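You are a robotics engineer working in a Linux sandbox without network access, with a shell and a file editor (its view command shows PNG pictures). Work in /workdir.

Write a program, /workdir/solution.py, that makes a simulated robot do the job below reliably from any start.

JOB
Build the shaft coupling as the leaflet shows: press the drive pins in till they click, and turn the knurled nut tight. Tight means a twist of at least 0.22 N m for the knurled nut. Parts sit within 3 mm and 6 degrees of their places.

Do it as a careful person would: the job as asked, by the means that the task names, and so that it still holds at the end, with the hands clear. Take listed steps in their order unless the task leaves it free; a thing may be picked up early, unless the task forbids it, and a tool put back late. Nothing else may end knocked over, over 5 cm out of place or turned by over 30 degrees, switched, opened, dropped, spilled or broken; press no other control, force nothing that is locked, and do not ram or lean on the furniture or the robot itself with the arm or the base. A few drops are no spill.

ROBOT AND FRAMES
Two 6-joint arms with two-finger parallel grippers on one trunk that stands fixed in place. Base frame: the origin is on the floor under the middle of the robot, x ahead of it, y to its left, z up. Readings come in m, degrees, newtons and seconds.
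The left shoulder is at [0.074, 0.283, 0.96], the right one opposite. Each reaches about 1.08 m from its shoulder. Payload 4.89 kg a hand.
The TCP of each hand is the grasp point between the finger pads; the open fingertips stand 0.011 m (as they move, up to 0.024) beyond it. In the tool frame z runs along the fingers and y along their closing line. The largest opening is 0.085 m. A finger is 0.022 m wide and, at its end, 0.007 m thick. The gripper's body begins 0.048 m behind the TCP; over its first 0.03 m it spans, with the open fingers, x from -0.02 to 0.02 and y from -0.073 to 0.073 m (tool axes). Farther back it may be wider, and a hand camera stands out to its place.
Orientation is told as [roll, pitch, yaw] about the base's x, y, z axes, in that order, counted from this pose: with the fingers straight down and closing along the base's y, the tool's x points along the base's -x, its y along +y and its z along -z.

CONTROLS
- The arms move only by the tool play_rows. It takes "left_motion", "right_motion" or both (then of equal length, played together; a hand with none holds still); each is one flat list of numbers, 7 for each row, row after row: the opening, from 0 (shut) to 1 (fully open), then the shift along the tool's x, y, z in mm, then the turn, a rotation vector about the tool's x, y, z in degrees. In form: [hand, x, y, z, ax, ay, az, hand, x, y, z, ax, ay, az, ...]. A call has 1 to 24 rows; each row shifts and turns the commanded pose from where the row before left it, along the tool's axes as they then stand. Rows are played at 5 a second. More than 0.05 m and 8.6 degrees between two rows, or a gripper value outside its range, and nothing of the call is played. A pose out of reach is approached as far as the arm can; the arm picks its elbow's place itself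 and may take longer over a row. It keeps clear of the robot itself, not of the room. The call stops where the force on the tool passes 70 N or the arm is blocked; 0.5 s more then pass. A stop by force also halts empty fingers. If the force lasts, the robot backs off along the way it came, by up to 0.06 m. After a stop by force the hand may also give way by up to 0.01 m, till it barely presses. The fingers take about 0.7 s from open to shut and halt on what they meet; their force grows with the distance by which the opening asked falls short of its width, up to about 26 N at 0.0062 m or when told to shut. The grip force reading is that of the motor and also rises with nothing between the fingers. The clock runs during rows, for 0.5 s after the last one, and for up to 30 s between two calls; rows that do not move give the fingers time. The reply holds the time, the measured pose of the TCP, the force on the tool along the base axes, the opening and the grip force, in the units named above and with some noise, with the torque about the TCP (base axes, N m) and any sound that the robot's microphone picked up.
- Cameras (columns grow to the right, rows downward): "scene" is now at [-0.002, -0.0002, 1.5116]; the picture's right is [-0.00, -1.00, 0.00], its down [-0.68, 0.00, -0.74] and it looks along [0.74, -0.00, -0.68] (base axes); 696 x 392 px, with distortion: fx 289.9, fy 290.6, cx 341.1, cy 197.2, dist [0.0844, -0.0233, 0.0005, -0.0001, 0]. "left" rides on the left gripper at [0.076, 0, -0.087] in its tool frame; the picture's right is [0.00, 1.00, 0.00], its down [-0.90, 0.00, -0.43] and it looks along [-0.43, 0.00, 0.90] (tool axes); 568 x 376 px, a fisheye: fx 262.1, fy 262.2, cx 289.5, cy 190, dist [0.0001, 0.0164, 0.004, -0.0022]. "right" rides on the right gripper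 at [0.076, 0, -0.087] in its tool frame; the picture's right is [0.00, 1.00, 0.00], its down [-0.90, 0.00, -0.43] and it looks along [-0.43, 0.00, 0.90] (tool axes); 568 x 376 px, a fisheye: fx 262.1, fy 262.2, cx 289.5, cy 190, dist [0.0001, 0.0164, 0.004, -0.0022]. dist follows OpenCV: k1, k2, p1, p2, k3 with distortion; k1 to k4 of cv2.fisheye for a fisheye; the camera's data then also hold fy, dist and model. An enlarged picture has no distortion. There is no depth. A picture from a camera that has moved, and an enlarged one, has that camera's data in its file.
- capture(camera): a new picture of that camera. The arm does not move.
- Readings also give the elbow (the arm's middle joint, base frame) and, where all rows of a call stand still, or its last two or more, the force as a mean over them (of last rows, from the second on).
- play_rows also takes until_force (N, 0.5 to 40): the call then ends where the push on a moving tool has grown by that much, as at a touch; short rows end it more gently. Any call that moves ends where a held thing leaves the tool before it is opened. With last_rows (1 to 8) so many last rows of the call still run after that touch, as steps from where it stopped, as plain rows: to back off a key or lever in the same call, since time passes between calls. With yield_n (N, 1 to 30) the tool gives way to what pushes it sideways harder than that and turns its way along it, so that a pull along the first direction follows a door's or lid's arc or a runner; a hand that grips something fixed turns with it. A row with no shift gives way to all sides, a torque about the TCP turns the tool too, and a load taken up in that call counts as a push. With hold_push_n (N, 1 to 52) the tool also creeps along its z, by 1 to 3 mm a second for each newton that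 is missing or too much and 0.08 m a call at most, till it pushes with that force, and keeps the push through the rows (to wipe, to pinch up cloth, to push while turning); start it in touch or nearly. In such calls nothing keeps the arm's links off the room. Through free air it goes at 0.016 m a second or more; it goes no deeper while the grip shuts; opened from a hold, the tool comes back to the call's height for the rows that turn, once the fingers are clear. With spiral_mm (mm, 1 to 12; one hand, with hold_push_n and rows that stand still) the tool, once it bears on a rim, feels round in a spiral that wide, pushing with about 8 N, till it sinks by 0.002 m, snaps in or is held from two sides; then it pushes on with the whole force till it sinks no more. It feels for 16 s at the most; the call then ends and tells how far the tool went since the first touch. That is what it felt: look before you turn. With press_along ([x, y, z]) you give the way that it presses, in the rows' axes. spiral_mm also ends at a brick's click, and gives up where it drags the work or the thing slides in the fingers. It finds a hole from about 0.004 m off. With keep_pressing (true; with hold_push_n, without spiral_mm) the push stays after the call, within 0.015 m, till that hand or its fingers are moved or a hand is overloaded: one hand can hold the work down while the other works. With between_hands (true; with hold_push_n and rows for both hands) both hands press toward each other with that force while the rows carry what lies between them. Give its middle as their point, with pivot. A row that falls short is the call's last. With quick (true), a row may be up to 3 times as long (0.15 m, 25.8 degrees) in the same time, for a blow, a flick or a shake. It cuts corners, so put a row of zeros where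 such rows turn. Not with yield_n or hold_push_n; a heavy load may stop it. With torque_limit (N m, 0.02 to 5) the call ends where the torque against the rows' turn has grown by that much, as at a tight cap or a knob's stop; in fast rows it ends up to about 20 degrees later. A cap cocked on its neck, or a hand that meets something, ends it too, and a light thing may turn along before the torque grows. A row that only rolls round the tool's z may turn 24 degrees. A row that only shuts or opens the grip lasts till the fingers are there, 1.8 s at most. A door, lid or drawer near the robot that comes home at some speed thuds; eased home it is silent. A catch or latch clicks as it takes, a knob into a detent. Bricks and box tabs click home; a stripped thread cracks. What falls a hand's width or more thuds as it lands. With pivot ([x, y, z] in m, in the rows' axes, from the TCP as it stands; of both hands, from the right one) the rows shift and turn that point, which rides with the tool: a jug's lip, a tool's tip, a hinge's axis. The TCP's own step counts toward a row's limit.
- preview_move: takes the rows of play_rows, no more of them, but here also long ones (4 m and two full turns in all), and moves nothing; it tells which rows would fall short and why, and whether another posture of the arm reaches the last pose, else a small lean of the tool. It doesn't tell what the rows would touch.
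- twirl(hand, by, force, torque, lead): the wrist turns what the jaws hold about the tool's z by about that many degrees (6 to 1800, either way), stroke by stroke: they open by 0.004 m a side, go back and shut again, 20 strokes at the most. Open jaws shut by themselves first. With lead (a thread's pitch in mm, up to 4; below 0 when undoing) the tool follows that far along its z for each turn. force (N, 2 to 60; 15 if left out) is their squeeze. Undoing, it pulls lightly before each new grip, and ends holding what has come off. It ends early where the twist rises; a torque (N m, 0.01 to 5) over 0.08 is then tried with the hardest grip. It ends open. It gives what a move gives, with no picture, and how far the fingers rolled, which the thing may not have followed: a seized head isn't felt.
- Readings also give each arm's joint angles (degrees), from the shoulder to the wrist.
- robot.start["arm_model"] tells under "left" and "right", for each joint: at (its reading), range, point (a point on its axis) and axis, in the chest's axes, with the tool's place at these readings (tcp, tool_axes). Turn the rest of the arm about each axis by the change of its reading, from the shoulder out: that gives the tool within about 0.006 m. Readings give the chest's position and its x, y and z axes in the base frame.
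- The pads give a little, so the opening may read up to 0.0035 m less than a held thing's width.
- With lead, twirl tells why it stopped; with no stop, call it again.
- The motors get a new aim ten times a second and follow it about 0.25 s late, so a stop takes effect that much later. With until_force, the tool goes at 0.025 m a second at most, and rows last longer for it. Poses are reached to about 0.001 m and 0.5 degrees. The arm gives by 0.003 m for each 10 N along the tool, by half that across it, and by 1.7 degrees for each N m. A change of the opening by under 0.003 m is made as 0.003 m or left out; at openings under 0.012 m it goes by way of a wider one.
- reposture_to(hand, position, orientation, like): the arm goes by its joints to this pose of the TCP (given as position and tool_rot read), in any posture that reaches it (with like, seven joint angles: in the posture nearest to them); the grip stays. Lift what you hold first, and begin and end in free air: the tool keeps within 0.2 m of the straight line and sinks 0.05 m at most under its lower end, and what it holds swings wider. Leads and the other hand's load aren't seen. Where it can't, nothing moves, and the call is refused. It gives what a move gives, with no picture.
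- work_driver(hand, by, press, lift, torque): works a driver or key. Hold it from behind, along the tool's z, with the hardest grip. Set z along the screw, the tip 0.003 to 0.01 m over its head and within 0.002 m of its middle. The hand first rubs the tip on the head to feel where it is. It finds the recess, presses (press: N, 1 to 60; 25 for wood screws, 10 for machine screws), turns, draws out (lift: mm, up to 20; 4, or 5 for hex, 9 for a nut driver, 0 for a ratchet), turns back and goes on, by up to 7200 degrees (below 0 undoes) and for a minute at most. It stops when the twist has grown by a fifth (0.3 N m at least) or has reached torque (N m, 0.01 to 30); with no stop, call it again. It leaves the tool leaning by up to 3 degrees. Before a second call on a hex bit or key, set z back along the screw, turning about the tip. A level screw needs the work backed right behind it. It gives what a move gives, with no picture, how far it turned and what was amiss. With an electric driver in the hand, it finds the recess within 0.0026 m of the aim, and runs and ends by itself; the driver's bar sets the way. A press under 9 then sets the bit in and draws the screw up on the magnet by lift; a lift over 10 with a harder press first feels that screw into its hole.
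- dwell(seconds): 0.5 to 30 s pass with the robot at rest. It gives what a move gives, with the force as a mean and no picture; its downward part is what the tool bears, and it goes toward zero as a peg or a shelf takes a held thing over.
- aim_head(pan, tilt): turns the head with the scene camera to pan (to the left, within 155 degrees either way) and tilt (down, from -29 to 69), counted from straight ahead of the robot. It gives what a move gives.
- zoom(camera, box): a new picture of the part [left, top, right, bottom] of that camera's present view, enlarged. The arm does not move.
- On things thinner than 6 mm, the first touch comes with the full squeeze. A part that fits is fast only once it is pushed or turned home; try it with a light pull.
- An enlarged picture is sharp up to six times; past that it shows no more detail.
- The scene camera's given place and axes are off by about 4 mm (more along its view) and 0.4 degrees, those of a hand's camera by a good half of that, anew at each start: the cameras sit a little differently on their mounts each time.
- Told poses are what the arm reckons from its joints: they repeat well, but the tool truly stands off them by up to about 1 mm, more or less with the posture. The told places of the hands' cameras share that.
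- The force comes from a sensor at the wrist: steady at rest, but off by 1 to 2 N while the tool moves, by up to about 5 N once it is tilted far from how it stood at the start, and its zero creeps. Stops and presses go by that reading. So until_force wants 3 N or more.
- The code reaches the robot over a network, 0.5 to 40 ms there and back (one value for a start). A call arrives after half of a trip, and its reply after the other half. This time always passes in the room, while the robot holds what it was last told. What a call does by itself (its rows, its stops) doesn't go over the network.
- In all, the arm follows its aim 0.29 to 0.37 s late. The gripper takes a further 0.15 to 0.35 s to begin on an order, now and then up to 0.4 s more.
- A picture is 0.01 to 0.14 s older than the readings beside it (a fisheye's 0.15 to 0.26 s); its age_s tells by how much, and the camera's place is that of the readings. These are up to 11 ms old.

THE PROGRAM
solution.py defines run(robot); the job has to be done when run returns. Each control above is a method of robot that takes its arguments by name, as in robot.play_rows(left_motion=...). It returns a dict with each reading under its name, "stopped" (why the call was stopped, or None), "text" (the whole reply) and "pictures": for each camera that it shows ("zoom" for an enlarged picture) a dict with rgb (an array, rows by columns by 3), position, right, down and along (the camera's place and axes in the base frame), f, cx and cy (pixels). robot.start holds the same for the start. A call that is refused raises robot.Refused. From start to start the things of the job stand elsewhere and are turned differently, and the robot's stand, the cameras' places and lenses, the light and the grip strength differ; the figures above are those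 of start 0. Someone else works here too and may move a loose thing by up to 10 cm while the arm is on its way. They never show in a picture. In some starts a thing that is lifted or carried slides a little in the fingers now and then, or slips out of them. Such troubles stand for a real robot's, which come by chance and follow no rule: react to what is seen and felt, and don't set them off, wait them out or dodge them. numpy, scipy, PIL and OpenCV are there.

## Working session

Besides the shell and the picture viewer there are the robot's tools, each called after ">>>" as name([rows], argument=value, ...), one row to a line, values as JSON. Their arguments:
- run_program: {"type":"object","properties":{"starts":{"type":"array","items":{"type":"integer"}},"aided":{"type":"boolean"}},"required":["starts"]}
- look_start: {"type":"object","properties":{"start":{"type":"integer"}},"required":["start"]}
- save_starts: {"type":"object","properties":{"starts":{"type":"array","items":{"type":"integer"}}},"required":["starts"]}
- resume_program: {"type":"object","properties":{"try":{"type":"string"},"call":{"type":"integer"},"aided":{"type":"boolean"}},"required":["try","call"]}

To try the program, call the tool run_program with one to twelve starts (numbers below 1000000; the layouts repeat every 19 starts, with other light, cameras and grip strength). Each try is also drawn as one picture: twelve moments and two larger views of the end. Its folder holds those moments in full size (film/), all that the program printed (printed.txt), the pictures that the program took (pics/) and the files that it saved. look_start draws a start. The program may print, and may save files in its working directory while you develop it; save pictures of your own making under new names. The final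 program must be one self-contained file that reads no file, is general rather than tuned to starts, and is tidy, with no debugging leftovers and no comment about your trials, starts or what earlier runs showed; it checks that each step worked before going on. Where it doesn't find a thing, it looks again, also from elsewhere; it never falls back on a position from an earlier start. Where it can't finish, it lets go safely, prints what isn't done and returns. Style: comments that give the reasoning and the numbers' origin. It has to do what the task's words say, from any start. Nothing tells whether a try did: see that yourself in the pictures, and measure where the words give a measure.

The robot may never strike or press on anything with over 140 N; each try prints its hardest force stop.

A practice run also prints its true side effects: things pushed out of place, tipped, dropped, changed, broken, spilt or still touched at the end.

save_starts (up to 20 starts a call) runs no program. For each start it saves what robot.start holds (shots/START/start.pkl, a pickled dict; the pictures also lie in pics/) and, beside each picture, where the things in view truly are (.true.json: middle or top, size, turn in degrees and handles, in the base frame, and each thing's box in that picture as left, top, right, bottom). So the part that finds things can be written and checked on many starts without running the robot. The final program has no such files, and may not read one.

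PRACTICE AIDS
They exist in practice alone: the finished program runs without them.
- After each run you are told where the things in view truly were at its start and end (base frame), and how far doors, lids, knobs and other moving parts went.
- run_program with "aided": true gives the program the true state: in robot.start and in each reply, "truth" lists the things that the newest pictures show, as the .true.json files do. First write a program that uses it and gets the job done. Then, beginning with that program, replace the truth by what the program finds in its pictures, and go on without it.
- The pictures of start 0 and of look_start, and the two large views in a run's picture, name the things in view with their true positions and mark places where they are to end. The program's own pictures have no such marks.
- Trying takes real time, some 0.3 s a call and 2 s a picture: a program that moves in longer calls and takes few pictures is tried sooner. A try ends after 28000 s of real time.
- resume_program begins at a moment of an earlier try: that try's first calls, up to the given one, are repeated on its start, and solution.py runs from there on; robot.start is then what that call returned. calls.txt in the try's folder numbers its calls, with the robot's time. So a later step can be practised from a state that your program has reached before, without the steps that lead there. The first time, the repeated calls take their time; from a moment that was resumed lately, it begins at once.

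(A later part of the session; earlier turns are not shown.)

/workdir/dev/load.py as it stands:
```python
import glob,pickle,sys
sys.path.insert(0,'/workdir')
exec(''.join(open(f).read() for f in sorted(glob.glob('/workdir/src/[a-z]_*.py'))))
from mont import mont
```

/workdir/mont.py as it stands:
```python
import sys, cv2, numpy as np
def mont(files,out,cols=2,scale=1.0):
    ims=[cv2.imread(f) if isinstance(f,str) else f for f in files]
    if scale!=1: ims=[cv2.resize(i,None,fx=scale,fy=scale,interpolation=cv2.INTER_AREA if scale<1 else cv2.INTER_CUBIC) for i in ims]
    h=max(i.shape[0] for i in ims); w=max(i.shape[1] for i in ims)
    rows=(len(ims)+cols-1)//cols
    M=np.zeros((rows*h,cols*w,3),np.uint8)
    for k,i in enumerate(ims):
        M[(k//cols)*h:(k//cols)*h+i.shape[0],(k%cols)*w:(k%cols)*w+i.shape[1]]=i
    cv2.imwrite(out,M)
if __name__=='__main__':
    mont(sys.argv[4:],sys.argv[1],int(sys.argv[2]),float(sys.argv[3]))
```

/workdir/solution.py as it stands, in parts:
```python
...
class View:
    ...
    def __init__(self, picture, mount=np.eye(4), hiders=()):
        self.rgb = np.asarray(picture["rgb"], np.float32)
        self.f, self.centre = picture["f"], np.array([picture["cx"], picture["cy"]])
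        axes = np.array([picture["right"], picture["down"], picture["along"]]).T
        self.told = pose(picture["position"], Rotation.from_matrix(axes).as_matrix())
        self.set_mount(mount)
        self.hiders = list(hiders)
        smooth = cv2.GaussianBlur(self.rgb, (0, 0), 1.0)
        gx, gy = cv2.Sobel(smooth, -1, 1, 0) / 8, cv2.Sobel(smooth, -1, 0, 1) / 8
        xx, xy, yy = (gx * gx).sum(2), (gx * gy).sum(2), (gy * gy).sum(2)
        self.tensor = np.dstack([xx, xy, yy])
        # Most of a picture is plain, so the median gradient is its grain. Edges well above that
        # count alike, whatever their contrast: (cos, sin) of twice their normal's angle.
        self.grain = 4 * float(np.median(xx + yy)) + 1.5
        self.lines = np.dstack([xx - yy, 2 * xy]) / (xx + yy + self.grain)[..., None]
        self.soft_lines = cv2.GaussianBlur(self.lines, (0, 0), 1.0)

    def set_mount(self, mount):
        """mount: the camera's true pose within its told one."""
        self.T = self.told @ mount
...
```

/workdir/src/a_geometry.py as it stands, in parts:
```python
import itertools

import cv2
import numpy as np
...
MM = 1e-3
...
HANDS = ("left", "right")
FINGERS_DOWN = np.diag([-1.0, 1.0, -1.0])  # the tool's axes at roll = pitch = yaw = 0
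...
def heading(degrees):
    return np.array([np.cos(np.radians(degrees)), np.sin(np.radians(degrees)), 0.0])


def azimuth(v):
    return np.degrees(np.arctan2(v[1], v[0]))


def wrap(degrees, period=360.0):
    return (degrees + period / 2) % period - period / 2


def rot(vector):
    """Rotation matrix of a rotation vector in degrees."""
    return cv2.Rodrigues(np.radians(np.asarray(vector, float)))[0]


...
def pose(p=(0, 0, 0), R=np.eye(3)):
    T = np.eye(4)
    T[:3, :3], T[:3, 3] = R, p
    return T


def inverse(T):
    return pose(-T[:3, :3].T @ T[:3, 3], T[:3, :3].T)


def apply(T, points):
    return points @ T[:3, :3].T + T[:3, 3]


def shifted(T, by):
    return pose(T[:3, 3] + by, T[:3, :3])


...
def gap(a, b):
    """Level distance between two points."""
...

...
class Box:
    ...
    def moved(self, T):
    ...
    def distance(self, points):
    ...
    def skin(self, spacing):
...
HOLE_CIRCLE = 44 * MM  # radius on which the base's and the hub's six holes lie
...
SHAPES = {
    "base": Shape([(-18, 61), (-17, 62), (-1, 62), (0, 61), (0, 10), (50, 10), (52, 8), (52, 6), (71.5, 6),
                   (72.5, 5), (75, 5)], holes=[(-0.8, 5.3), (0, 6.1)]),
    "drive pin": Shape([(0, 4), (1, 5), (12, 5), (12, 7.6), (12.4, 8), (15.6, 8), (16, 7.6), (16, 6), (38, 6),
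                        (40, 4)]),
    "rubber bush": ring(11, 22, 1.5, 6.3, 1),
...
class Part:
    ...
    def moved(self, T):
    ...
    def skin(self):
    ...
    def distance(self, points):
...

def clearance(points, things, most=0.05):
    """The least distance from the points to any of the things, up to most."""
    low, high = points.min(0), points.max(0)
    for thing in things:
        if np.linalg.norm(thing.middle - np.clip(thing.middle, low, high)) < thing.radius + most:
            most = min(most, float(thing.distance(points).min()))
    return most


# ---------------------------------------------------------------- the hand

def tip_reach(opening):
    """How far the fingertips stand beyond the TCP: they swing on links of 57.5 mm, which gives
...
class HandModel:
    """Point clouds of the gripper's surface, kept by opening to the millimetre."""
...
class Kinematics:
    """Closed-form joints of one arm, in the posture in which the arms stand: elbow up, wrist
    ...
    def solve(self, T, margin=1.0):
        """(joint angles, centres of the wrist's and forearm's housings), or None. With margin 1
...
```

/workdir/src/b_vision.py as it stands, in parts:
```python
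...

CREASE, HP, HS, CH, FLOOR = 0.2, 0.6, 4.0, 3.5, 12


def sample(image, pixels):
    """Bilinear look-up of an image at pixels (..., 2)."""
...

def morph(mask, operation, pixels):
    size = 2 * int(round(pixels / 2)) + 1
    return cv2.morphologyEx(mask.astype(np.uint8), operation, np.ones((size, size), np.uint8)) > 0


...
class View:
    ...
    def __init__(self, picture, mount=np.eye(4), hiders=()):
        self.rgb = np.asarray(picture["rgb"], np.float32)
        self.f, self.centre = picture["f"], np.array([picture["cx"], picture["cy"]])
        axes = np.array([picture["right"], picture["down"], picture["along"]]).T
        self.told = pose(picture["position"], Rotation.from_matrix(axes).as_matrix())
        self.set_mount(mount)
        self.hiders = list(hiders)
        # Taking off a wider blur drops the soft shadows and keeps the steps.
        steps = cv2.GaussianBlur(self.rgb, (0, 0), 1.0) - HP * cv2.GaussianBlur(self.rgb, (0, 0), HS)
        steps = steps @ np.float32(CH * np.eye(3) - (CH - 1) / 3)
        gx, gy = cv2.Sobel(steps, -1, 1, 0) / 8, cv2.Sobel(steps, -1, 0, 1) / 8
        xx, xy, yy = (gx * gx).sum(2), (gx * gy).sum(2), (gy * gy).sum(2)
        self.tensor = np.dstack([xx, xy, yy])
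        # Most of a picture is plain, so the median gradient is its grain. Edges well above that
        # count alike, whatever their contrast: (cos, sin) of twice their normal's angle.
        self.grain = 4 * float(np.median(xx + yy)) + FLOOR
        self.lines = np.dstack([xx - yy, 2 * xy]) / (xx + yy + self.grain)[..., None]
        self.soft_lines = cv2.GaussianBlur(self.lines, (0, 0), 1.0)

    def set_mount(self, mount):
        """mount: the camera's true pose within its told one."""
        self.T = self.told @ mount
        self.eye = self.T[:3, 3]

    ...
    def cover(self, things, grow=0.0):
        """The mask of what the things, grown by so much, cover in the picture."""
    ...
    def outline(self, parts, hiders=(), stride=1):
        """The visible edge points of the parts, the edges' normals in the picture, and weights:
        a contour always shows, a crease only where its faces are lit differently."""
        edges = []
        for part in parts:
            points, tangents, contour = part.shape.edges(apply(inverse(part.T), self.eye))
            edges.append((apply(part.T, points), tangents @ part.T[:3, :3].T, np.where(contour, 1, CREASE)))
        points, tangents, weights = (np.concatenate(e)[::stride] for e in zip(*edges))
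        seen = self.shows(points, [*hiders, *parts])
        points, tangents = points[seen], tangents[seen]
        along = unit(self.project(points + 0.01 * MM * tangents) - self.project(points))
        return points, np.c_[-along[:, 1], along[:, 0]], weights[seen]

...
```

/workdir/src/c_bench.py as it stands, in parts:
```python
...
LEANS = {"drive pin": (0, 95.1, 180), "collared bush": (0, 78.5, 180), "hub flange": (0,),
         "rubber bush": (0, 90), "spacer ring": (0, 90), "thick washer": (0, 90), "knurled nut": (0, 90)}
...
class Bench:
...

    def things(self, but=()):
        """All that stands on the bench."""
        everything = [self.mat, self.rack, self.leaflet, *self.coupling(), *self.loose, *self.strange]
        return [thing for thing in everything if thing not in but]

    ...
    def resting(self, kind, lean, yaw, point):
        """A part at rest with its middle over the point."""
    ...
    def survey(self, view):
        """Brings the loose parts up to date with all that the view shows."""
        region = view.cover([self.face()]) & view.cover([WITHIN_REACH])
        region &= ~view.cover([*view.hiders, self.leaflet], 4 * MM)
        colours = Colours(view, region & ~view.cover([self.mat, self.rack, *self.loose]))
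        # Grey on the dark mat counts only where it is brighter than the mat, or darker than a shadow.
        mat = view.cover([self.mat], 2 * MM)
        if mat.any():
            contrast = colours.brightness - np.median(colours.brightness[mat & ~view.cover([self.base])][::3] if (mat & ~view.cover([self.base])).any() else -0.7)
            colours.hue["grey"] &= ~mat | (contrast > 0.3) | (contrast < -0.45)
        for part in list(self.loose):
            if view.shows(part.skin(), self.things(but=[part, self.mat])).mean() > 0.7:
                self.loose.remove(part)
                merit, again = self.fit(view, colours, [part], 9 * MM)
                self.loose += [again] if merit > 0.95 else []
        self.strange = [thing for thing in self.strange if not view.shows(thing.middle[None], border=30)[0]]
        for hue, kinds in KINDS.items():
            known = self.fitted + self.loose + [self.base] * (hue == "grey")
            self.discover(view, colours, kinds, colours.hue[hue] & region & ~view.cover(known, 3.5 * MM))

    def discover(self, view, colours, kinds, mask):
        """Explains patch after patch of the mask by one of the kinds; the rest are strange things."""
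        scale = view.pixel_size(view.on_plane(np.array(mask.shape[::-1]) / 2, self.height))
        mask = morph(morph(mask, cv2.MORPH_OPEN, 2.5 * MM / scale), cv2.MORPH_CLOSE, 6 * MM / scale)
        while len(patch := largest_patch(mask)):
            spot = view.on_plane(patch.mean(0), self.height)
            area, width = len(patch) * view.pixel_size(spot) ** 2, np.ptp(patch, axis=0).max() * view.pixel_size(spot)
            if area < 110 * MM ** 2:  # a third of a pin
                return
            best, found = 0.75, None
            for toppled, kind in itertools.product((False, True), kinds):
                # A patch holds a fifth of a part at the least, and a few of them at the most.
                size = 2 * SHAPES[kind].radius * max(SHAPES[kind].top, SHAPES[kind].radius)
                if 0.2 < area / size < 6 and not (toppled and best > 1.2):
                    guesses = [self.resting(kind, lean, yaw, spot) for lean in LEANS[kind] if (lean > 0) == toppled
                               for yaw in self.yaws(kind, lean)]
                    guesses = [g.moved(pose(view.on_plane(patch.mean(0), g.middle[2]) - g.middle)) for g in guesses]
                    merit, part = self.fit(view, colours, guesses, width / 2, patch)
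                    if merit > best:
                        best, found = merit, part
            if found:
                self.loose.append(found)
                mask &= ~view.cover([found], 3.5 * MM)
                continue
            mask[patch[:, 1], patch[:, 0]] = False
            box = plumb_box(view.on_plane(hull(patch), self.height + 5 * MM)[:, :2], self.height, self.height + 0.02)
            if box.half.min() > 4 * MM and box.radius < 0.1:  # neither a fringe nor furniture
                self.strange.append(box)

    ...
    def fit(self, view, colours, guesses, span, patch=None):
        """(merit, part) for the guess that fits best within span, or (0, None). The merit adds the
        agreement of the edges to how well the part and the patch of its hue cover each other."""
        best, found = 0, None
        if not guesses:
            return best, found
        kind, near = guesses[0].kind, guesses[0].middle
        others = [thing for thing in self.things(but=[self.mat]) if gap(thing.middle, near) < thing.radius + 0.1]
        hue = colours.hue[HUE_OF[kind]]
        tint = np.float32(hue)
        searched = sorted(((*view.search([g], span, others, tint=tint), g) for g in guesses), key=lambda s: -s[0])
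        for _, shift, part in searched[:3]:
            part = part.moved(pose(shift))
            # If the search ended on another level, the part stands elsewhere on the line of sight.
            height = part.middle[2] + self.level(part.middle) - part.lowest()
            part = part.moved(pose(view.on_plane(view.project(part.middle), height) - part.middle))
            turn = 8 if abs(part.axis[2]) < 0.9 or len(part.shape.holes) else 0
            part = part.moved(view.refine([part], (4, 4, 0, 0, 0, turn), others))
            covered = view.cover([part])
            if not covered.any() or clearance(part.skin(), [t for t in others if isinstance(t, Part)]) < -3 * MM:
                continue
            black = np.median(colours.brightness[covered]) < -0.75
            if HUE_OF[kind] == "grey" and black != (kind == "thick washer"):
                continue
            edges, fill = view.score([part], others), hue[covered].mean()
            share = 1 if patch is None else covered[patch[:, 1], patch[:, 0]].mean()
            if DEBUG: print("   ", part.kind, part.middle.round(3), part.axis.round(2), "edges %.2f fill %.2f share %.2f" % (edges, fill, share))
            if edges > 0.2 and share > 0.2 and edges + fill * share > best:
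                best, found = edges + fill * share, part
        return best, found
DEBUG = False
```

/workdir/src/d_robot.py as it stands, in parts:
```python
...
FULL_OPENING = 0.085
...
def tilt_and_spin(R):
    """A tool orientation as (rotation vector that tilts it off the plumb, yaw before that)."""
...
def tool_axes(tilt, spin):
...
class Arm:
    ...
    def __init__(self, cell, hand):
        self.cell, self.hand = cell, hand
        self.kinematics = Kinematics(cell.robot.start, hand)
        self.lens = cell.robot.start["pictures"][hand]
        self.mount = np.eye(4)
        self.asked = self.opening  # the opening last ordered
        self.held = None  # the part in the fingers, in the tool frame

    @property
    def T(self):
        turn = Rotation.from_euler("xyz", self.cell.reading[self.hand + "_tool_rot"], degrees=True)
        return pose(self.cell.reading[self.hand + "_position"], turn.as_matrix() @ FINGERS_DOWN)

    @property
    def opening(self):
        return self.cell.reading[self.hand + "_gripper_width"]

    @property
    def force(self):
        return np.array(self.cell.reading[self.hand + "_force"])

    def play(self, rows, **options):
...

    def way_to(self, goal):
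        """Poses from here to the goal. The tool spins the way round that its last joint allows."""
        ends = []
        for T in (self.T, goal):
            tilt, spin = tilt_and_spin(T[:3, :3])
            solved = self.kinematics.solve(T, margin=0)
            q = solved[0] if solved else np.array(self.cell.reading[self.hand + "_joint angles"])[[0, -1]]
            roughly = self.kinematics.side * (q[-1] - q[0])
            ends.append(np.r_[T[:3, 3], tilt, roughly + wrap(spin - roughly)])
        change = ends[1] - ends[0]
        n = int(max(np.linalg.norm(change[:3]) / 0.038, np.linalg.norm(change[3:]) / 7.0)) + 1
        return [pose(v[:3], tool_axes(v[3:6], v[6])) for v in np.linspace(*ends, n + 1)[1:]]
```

```bash
cd /workdir && python3 - <<'E'
p='src/c_bench.py'; s=open(p).read()
s=s.replace('''        mat = view.cover([self.mat], 2 * MM)
        if mat.any():
            contrast = colours.brightness - np.median(colours.brightness[mat & ~view.cover([self.base])][::3] if (mat & ~view.cover([self.base])).any() else -0.7)
            colours.hue["grey"] &= ~mat | (contrast > 0.3) | (contrast < -0.45)
''','''        bare = view.cover([self.mat]) & ~view.cover([self.base, *view.hiders])
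        contrast = colours.brightness - (np.median(colours.brightness[bare]) if bare.sum() > 500 else -0.7)
        colours.hue["grey"] &= ~view.cover([self.mat], 4 * MM) | (contrast > 0.3) | (contrast < -0.45)
        doubtful = []
''')
s=s.replace('''                self.loose += [again] if merit > 0.95 else []
''','''                self.loose += [again] if merit > 0.95 else []
                doubtful += [again] if 0.6 < merit <= 0.95 else []
''')
s=s.replace('''colours.hue[hue] & region & ~view.cover(known, 3.5 * MM))
''','''colours.hue[hue] & region & ~view.cover(known, 3.5 * MM))
        self.loose += [part for part in doubtful if clearance(part.skin(), self.loose) > 0]
''')
s=s.replace('''                    if merit > best:
                        best, found = merit, part
            if found:''','''                    merit -= 0.2 * (toppled and kind != "drive pin")  # only pins topple easily
                    if merit > best:
                        best, found = merit, part
            if found:''')
s=s.replace('''            if DEBUG: print("   ", part.kind, part.middle.round(3), part.axis.round(2), "edges %.2f fill %.2f share %.2f" % (edges, fill, share))''','''            if DEBUG: print("   ", part.kind, part.middle.round(3), part.axis.round(2), "edges %.2f fill %.2f share %.2f" % (edges, fill, share))  # DEV''').replace("DEBUG = False\n","DEBUG = False  # DEV\n")
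open(p,'w').write(s)
p='src/b_vision.py'; s=open(p).read()
s=s.replace("CREASE, HP, HS, CH, FLOOR = 0.2, 0.6, 4.0, 3.5, 12\n\n\n","")
old=s[s.index("        # Taking off a wider blur"):s.index("    def set_mount")]
new='''        smooth = cv2.GaussianBlur(self.rgb, (0, 0), 1.0)
        self.tensor, self.grain = gradient_tensor(smooth)
        # For finding things, a wider blur is taken off, which drops the soft shadows, and hue is
        # stressed: polished steel differs from the bench in hue more surely than in brightness.
        steps = (smooth - 0.6 * cv2.GaussianBlur(self.rgb, (0, 0), 4.0)) @ np.float32(3.5 * np.eye(3) - 2.5 / 3)
        tensor, grain = gradient_tensor(steps)
        xx, xy, yy = np.moveaxis(tensor, -1, 0)
        # Edges well above the grain count alike: (cos, sin) of twice their normal's angle.
        self.lines = np.dstack([xx - yy, 2 * xy]) / (xx + yy + grain + 10)[..., None]
        self.soft_lines = cv2.GaussianBlur(self.lines, (0, 0), 1.0)

'''
s=s.replace(old,new).replace("np.where(contour, 1, CREASE)","np.where(contour, 1, 0.2)")
s=s.replace('''def morph(''','''def gradient_tensor(image):
    """(xx, xy, yy) of the gradient over all channels, and the level of the grain: most of a picture
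    is plain, so its median gradient is grain."""
    gx, gy = cv2.Sobel(image, -1, 1, 0) / 8, cv2.Sobel(image, -1, 0, 1) / 8
    xx, xy, yy = (gx * gx).sum(2), (gx * gy).sum(2), (gy * gy).sum(2)
    return np.dstack([xx, xy, yy]), 4 * float(np.median(xx + yy)) + 1.5


def morph(''')
open(p,'w').write(s)
E
cat > src/e_planner.py <<'E'


# ---------------------------------------------------------------- planning

Step = namedtuple("Step", "width floor squeeze seat entry short")
# For each part, in mm. width: where it is gripped. floor: the height on it that the fingertips stay
# above (clear of the bench, of a pin's collar, of the pins that come up through the hub).
# squeeze: the opening asked; all but the soft bush, which must stay round, get the full grip.
# seat: where its foot ends, over the base's face. entry: how far above that it first meets a close
# fit. short: how far above its seat it may be let go, to slide the rest.
STEPS = {kind: Step(*np.array(numbers) * MM) for kind, numbers in {
    "drive pin": (12, 18, 0, -12, 12, 0),
    "rubber bush": (22, 4, 20.3, 4, 24, 12),
    "spacer ring": (38, 2, 0, 0, 52, 32),
    "hub flange": (48, 20, 0, 10, 16, 4),
    "collared bush": (40, 27, 0, 16, 36, 12),
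    "thick washer": (36, 2, 0, 54, 21, 8),
    "knurled nut": (33.4, 4, 0, 63, 12, 0)}.items()}
PICK_PLAY, RELEASE_PLAY = 12 * MM, 5 * MM  # by how much the fingers stand wider than the part
# Tilts of the tool against the part's axis, about the closing line; below 0 the camera is on top.
# Far parts need them for reach, lying parts to be stood up.
TILTS = (0, -10, 10, -20, 20, -30, 30, -40, -50, -60, -70, -80, 60, 70, 80, -90, 90)
Plan = namedtuple("Plan", "cost arm part tilt T places")


def hold(kind, tilt, lying):
    """The tool's pose in the frame of a part that it grips. A tilted pad meets the part near its
    lower corner; on a lying part its leading corner must stay off the bench."""
    step, sin, cos = STEPS[kind], np.sin(np.radians(tilt)), np.cos(np.radians(tilt))
    past_axis = max(5, (11 + min(6, 0.4 * abs(tilt))) * cos) * MM
    if lying:
        past_axis = min(past_axis, step.width / 2 - 1.5 * MM)
    tips = np.array([np.sign(tilt) * (past_axis - 11 * MM * cos), 0, step.floor + 11 * MM * abs(sin)])
    R = rot(Y * -tilt) @ FINGERS_DOWN
    return pose(tips - R[:, 2] * tip_reach(step.width), R)


def is_lying(part):
    return abs(part.axis[2]) < 0.7


class Planner:
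    """Chooses grips, places and ways that the arms reach and that keep clear of everything."""

    def __init__(self, bench, arms):
        self.bench, self.arms = bench, arms

    def crowding(self, arm, T, opening, things, least=1.2 * MM, load=None):
        """The cost of a tool pose: 0 with room to spare, infinite where it is out of reach or too
        close. The wrist's housings are balls of 60 mm radius."""
        solved = arm.kinematics.solve(T)
        if not solved:
            return np.inf
        fine, coarse = HandModel.points(opening)
        fine = fine if load is None else np.vstack([fine, load.skin()])
        cost = 0.0
        for points, need in ((solved[1], 0.08), (apply(T, fine), least), (apply(T, coarse), max(least, 7 * MM))):
            ample = need + 10 * MM
            gaps = np.r_[points[:, 2].min() - self.bench.height, distances(points, things, ample)]
            if gaps.min() < need:
                return np.inf
            cost += ((np.maximum(ample - gaps, 0) / (ample - need)) ** 2).sum()
        return cost

    def hover(self, arm, T, things):
        """The lowest pose over T, from 5 cm up, at which the hand may open wide and look; or None."""
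        for rise in (0.05, 0.075, 0.1):
            if self.crowding(arm, shifted(T, rise * Z), FULL_OPENING, things, 8 * MM) < np.inf:
                return shifted(T, rise * Z)
        return None

    @staticmethod
    def detour(arm, T):
        """A small cost for turning the wrist far from where it is, or near to its stop."""
        last = arm.kinematics.solve(T)[0][-1]
        return abs(last - arm.joints[-1]) / 400 + max(abs(last) - 130, 0) / 100

    def best_pick(self, arm, part, tilt):
        """(cost, tool pose) for gripping a loose part at that tilt."""
        things, lying = self.bench.things(but=[part]), is_lying(part)
        grip, opening = hold(part.kind, tilt, lying), STEPS[part.kind].width + PICK_PLAY
        spins = [180 * (tilt < 0)] if lying else range(0, 360, 15)
        poses = [part.T @ pose(R=rot(Z * spin)) @ grip for spin in spins]
        costs = [self.crowding(arm, T, opening, things) for T in poses]
        options = [(cost + self.detour(arm, T), T) for cost, T in zip(costs, poses) if cost < np.inf]
        for cost, T in sorted(options, key=lambda option: option[0]):
            if self.hover(arm, T, things) is not None and self.crowding(arm, shifted(T, 0.02 * Z), opening, things) < np.inf:
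                return cost, T
        return np.inf, None

    def approach(self, place):
        """How far over its place a part is brought in: 15 mm over the top of what it goes on to."""
        if place not in self.bench.seats(place.kind):
            return 0.03
        on_shaft = gap(place.foot, self.bench.base.foot) < HOLE_CIRCLE / 2
        step = STEPS[place.kind]
        return 15 * MM + (SHAPES["base"].top - step.seat if on_shaft else step.entry)

    def best_place(self, arm, held, places, but=()):
        """(cost, place, tool pose there, how far short of it to let go) for a part in the tool frame."""
        step, things = STEPS[held.kind], self.bench.things(but)
        best = (np.inf, None, None, 0)
        for place in places:
            seat = place in self.bench.seats(held.kind)
            opening = step.width + (RELEASE_PLAY if seat else PICK_PLAY)
            if is_lying(place):  # the closing line is to be level
                spins = [azimuth(held.T[1, :3]) * -1 + side for side in (-90, 90)]
            else:
                spins = range(0, 360, 60 if seat and len(held.shape.holes) else 15)
            for spin in spins:
                T = place.T @ pose(R=rot(Z * spin)) @ inverse(held.T)
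                over = shifted(T, self.approach(place) * Z)
                if not arm.kinematics.solve(over):
                    continue
                for short in np.arange(0, step.short * seat + MM, 4 * MM):
                    cost = self.crowding(arm, shifted(T, short * Z), opening, things) + short / 0.02
                    if cost < best[0] and self.crowding(arm, over, step.width, things, 6 * MM, held) < np.inf:
                        cost += self.detour(arm, over)
                        best = min(best, (cost, place, T, short), key=lambda option: option[0])
        return best

    def plan(self, part, places, arms=None, tilts=TILTS):
        """The cheapest way to take the part to one of the places in one grip, or None."""
        best = None
        for tilt, arm in itertools.product(tilts, arms or self.arms):
            price = abs(tilt) / 12 + 0.6 * arm.parked
            if best and price >= best.cost or part.kind == "knurled nut" and tilt and places == self.bench.seats(part.kind):
                continue  # the wrist turns the nut about the tool's own axis
            cost, T = self.best_pick(arm, part, tilt)
            if T is not None:
                cost += price + self.best_place(arm, part.moved(inverse(T)), places, [part])[0]
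                if cost < (best.cost if best else np.inf):
                    best = Plan(cost, arm, part, tilt, T, places)
        return best

    def choose(self, kind):
        """The next move for a part of that kind. The part that needs the most tilt goes first,
        while it has the choice of seats; one that no grip gets to a seat is first set down nearer."""
        parts, seats = [part for part in self.bench.loose if part.kind == kind], self.bench.seats(kind)

        def tilt_needed(part):
            return next((abs(tilt) for tilt in TILTS for arm in self.arms
                         if self.best_pick(arm, part, tilt)[1] is not None), -1)

        parts.sort(key=lambda part: (-tilt_needed(part), -part.middle[1]))
        for part in parts:
            if plan := self.plan(part, seats):
                return plan
        for lean in LEANS[kind][:2]:
            for part in parts:
                for spots in self.spots(part, lean):
                    if plan := self.plan(part, spots):
                        return plan
        return None

    def spots(self, part, lean, count=4):
        """Free places on the bench, one by one, from which the part can go on: close to the arm that
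        is nearer to the base, and, if it is laid down, with its top toward that arm."""
        bench = self.bench
        root = min((arm.kinematics.root for arm in self.arms), key=lambda root: gap(root, bench.base.foot))
        grid = np.array([(x, y, bench.height) for x in np.arange(0.55, 0.9, 0.015) for y in np.arange(-0.5, 0.5, 0.015)])
        room = np.min([thing.distance(grid + 3 * MM * Z) for thing in bench.things(but=[part])], 0) - part.shape.radius
        face = bench.face()
        inside = (np.abs((grid - face.middle) @ face.T[:3, :2]) < face.half[:2] - 0.025 - part.shape.radius).all(1)
        reach = np.linalg.norm((grid - root)[:, :2], axis=1)
        worth = np.minimum(room, 0.06) - 0.05 * np.linalg.norm(grid - part.middle, axis=1)
        worth[~inside | (room < 0.025) | (reach > 0.86) | (np.linalg.norm(grid - part.middle, axis=1) < 0.03)] = -np.inf
        for _ in range(count):
            if worth.max() == -np.inf:
                return
            spot = grid[worth.argmax()]
            yield [bench.resting(part.kind, lean, azimuth(root - spot), spot)]
            worth[np.linalg.norm(grid - spot, axis=1) < 0.1] = -np.inf

    def route(self, arm, goal):
        """Poses from where the tool is to the goal: as low as is clear, so that a part that slips
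        does not fall far, and drawn back toward the shoulder where reach or the leaflet call for it."""
        start, things = arm.T, self.bench.things()
        for back, rise in itertools.product((0, 0.08, 0.2), (0, 0.03, 0.06, 0.1, 0.16)):
            height = min(start[2, 3], goal[2, 3]) + rise
            corners = [shifted(T, Z * max(height - T[2, 3], 0) + back * heading(azimuth(arm.kinematics.root - T[:3, 3])))
                       for T in (start, goal)]
            legs = zip([start, *corners], [*corners, goal])
            poses = [T for a, b in legs if not np.allclose(a, b) for T in arm.way(a, b)]
            if all(self.crowding(arm, T, arm.opening, things, self.margin(T, start, goal), arm.held) < np.inf
                   for T in poses[:-1]):
                return poses
        return None

    @staticmethod
    def margin(T, start, goal):
        """Ways keep 2 cm from everything, and 5 mm next to their ends."""
        return min(0.02, 5 * MM + 0.25 * min(np.linalg.norm(T[:3, 3] - end[:3, 3]) for end in (start, goal)))
E
python3 - <<'E'
p='/workdir/src/a_geometry.py'; s=open(p).read()
old=s[s.index("def clearance("):s.index("# ---------------------------------------------------------------- the hand")]
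new='''def distances(points, things, most):
    """The least distance from the points to each of the things, up to most."""
    low, high = points.min(0), points.max(0)
    return [min(most, thing.distance(points).min())
            if np.linalg.norm(thing.middle - np.clip(thing.middle, low, high)) < thing.radius + most else most
            for thing in things]


def clearance(points, things, most=0.05):
    return min([most, *distances(points, things, most)])


'''
s=s.replace(old,new).replace("import itertools\n","import itertools\nfrom collections import namedtuple\n")
open(p,'w').write(s)
p='/workdir/src/d_robot.py'; s=open(p).read()
old=s[s.index("    def way_to(self"):]
new='''    def way(self, start, goal):
        """Poses from start to goal. The tool spins the way round that its last joint allows."""
        ends = []
        for T in (start, goal):
            tilt, spin = tilt_and_spin(T[:3, :3])
            solved = self.kinematics.solve(T, margin=0)
            q = solved[0] if solved else self.joints
            roughly = self.kinematics.side * (q[-1] - q[0])
            ends.append(np.r_[T[:3, 3], tilt, roughly + wrap(spin - roughly)])
        change = ends[1] - ends[0]
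        n = int(max(np.linalg.norm(change[:3]) / 0.025, np.linalg.norm(change[3:]) / 7.0)) + 1
        return [pose(v[:3], tool_axes(v[3:6], v[6])) for v in np.linspace(*ends, n + 1)[1:]]
'''
s=s.replace(old,new)
s=s.replace('''        self.held = None  # the part in the fingers, in the tool frame
''','''        self.held = None  # the part in the fingers, in the tool frame
        self.parked = False
''')
s=s.replace('''    @property
    def force(self):''','''    @property
    def joints(self):
        return self.cell.reading[self.hand + "_joint angles"]

    @property
    def force(self):''')
open(p,'w').write(s)
p='/workdir/src/c_bench.py'; s=open(p).read()
s=s.replace('''    def things(self, but=()):''','''    def seats(self, kind):
        """The places on the coupling that are free for a part of that kind."""
        return [seat for seat in self.free_seats if seat.kind == kind]

    def things(self, but=()):''')
open(p,'w').write(s)
E
cat > dev/t_kin.py <<'E'
exec(open('dev/load.py').read())
D=pickle.load(open('runs/009_start3/survey.pkl','rb'))
for h in HANDS:
    k=Kinematics(D['start'],h); print(h,k.root,k.side,k.limits.tolist(),k.upper,k.fore,k.offset,k.elbow_offset,k.wrist,k.hand)
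    for sp in (0,90,-90,150):
        print(sp,k.solve(pose([.7,.1,.8],tool_axes(np.zeros(3),sp)))[0].round())
E
python3 dev/t_kin.py
```

```text
left [0.0599 0.4201 0.9599] 1.0 [[-170.0, 170.0], [-95.0, 112.0], [2.0, 164.0], [-66.0, 273.0], [-170.0, 170.0], [-175.0, 175.0]] 0.42497326160424703 0.3919737372256864 -0.13404104999999997 -0.006977519999999983 0.10002786 0.24213248999999998
0 [ 16.  42.  84. 126.  90.  16.]
90 [ 16.  42.  84. 126.  90. 106.]
-90 [ 16.  42.  84. 126.  90. -74.]
150 [ 16.  42.  84. 126.  90. 166.]
right [ 0.0599 -0.4199  0.9599] -1.0 [[-170.0, 170.0], [-95.0, 112.0], [2.0, 164.0], [-66.0, 273.0], [-170.0, 170.0], [-175.0, 175.0]] 0.42497245212010626 0.3919204094351158 0.13396116 0.006959199999999993 0.10001548000000002 0.24207741000000002
0 [ 30.  56.  57. 113.  90.  30.]
90 [ 30.  56.  57. 113.  90. -60.]
-90 [ 30.  56.  57. 113.  90. 120.]
150 [  30.   56.   57.  113.   90. -120.]
```

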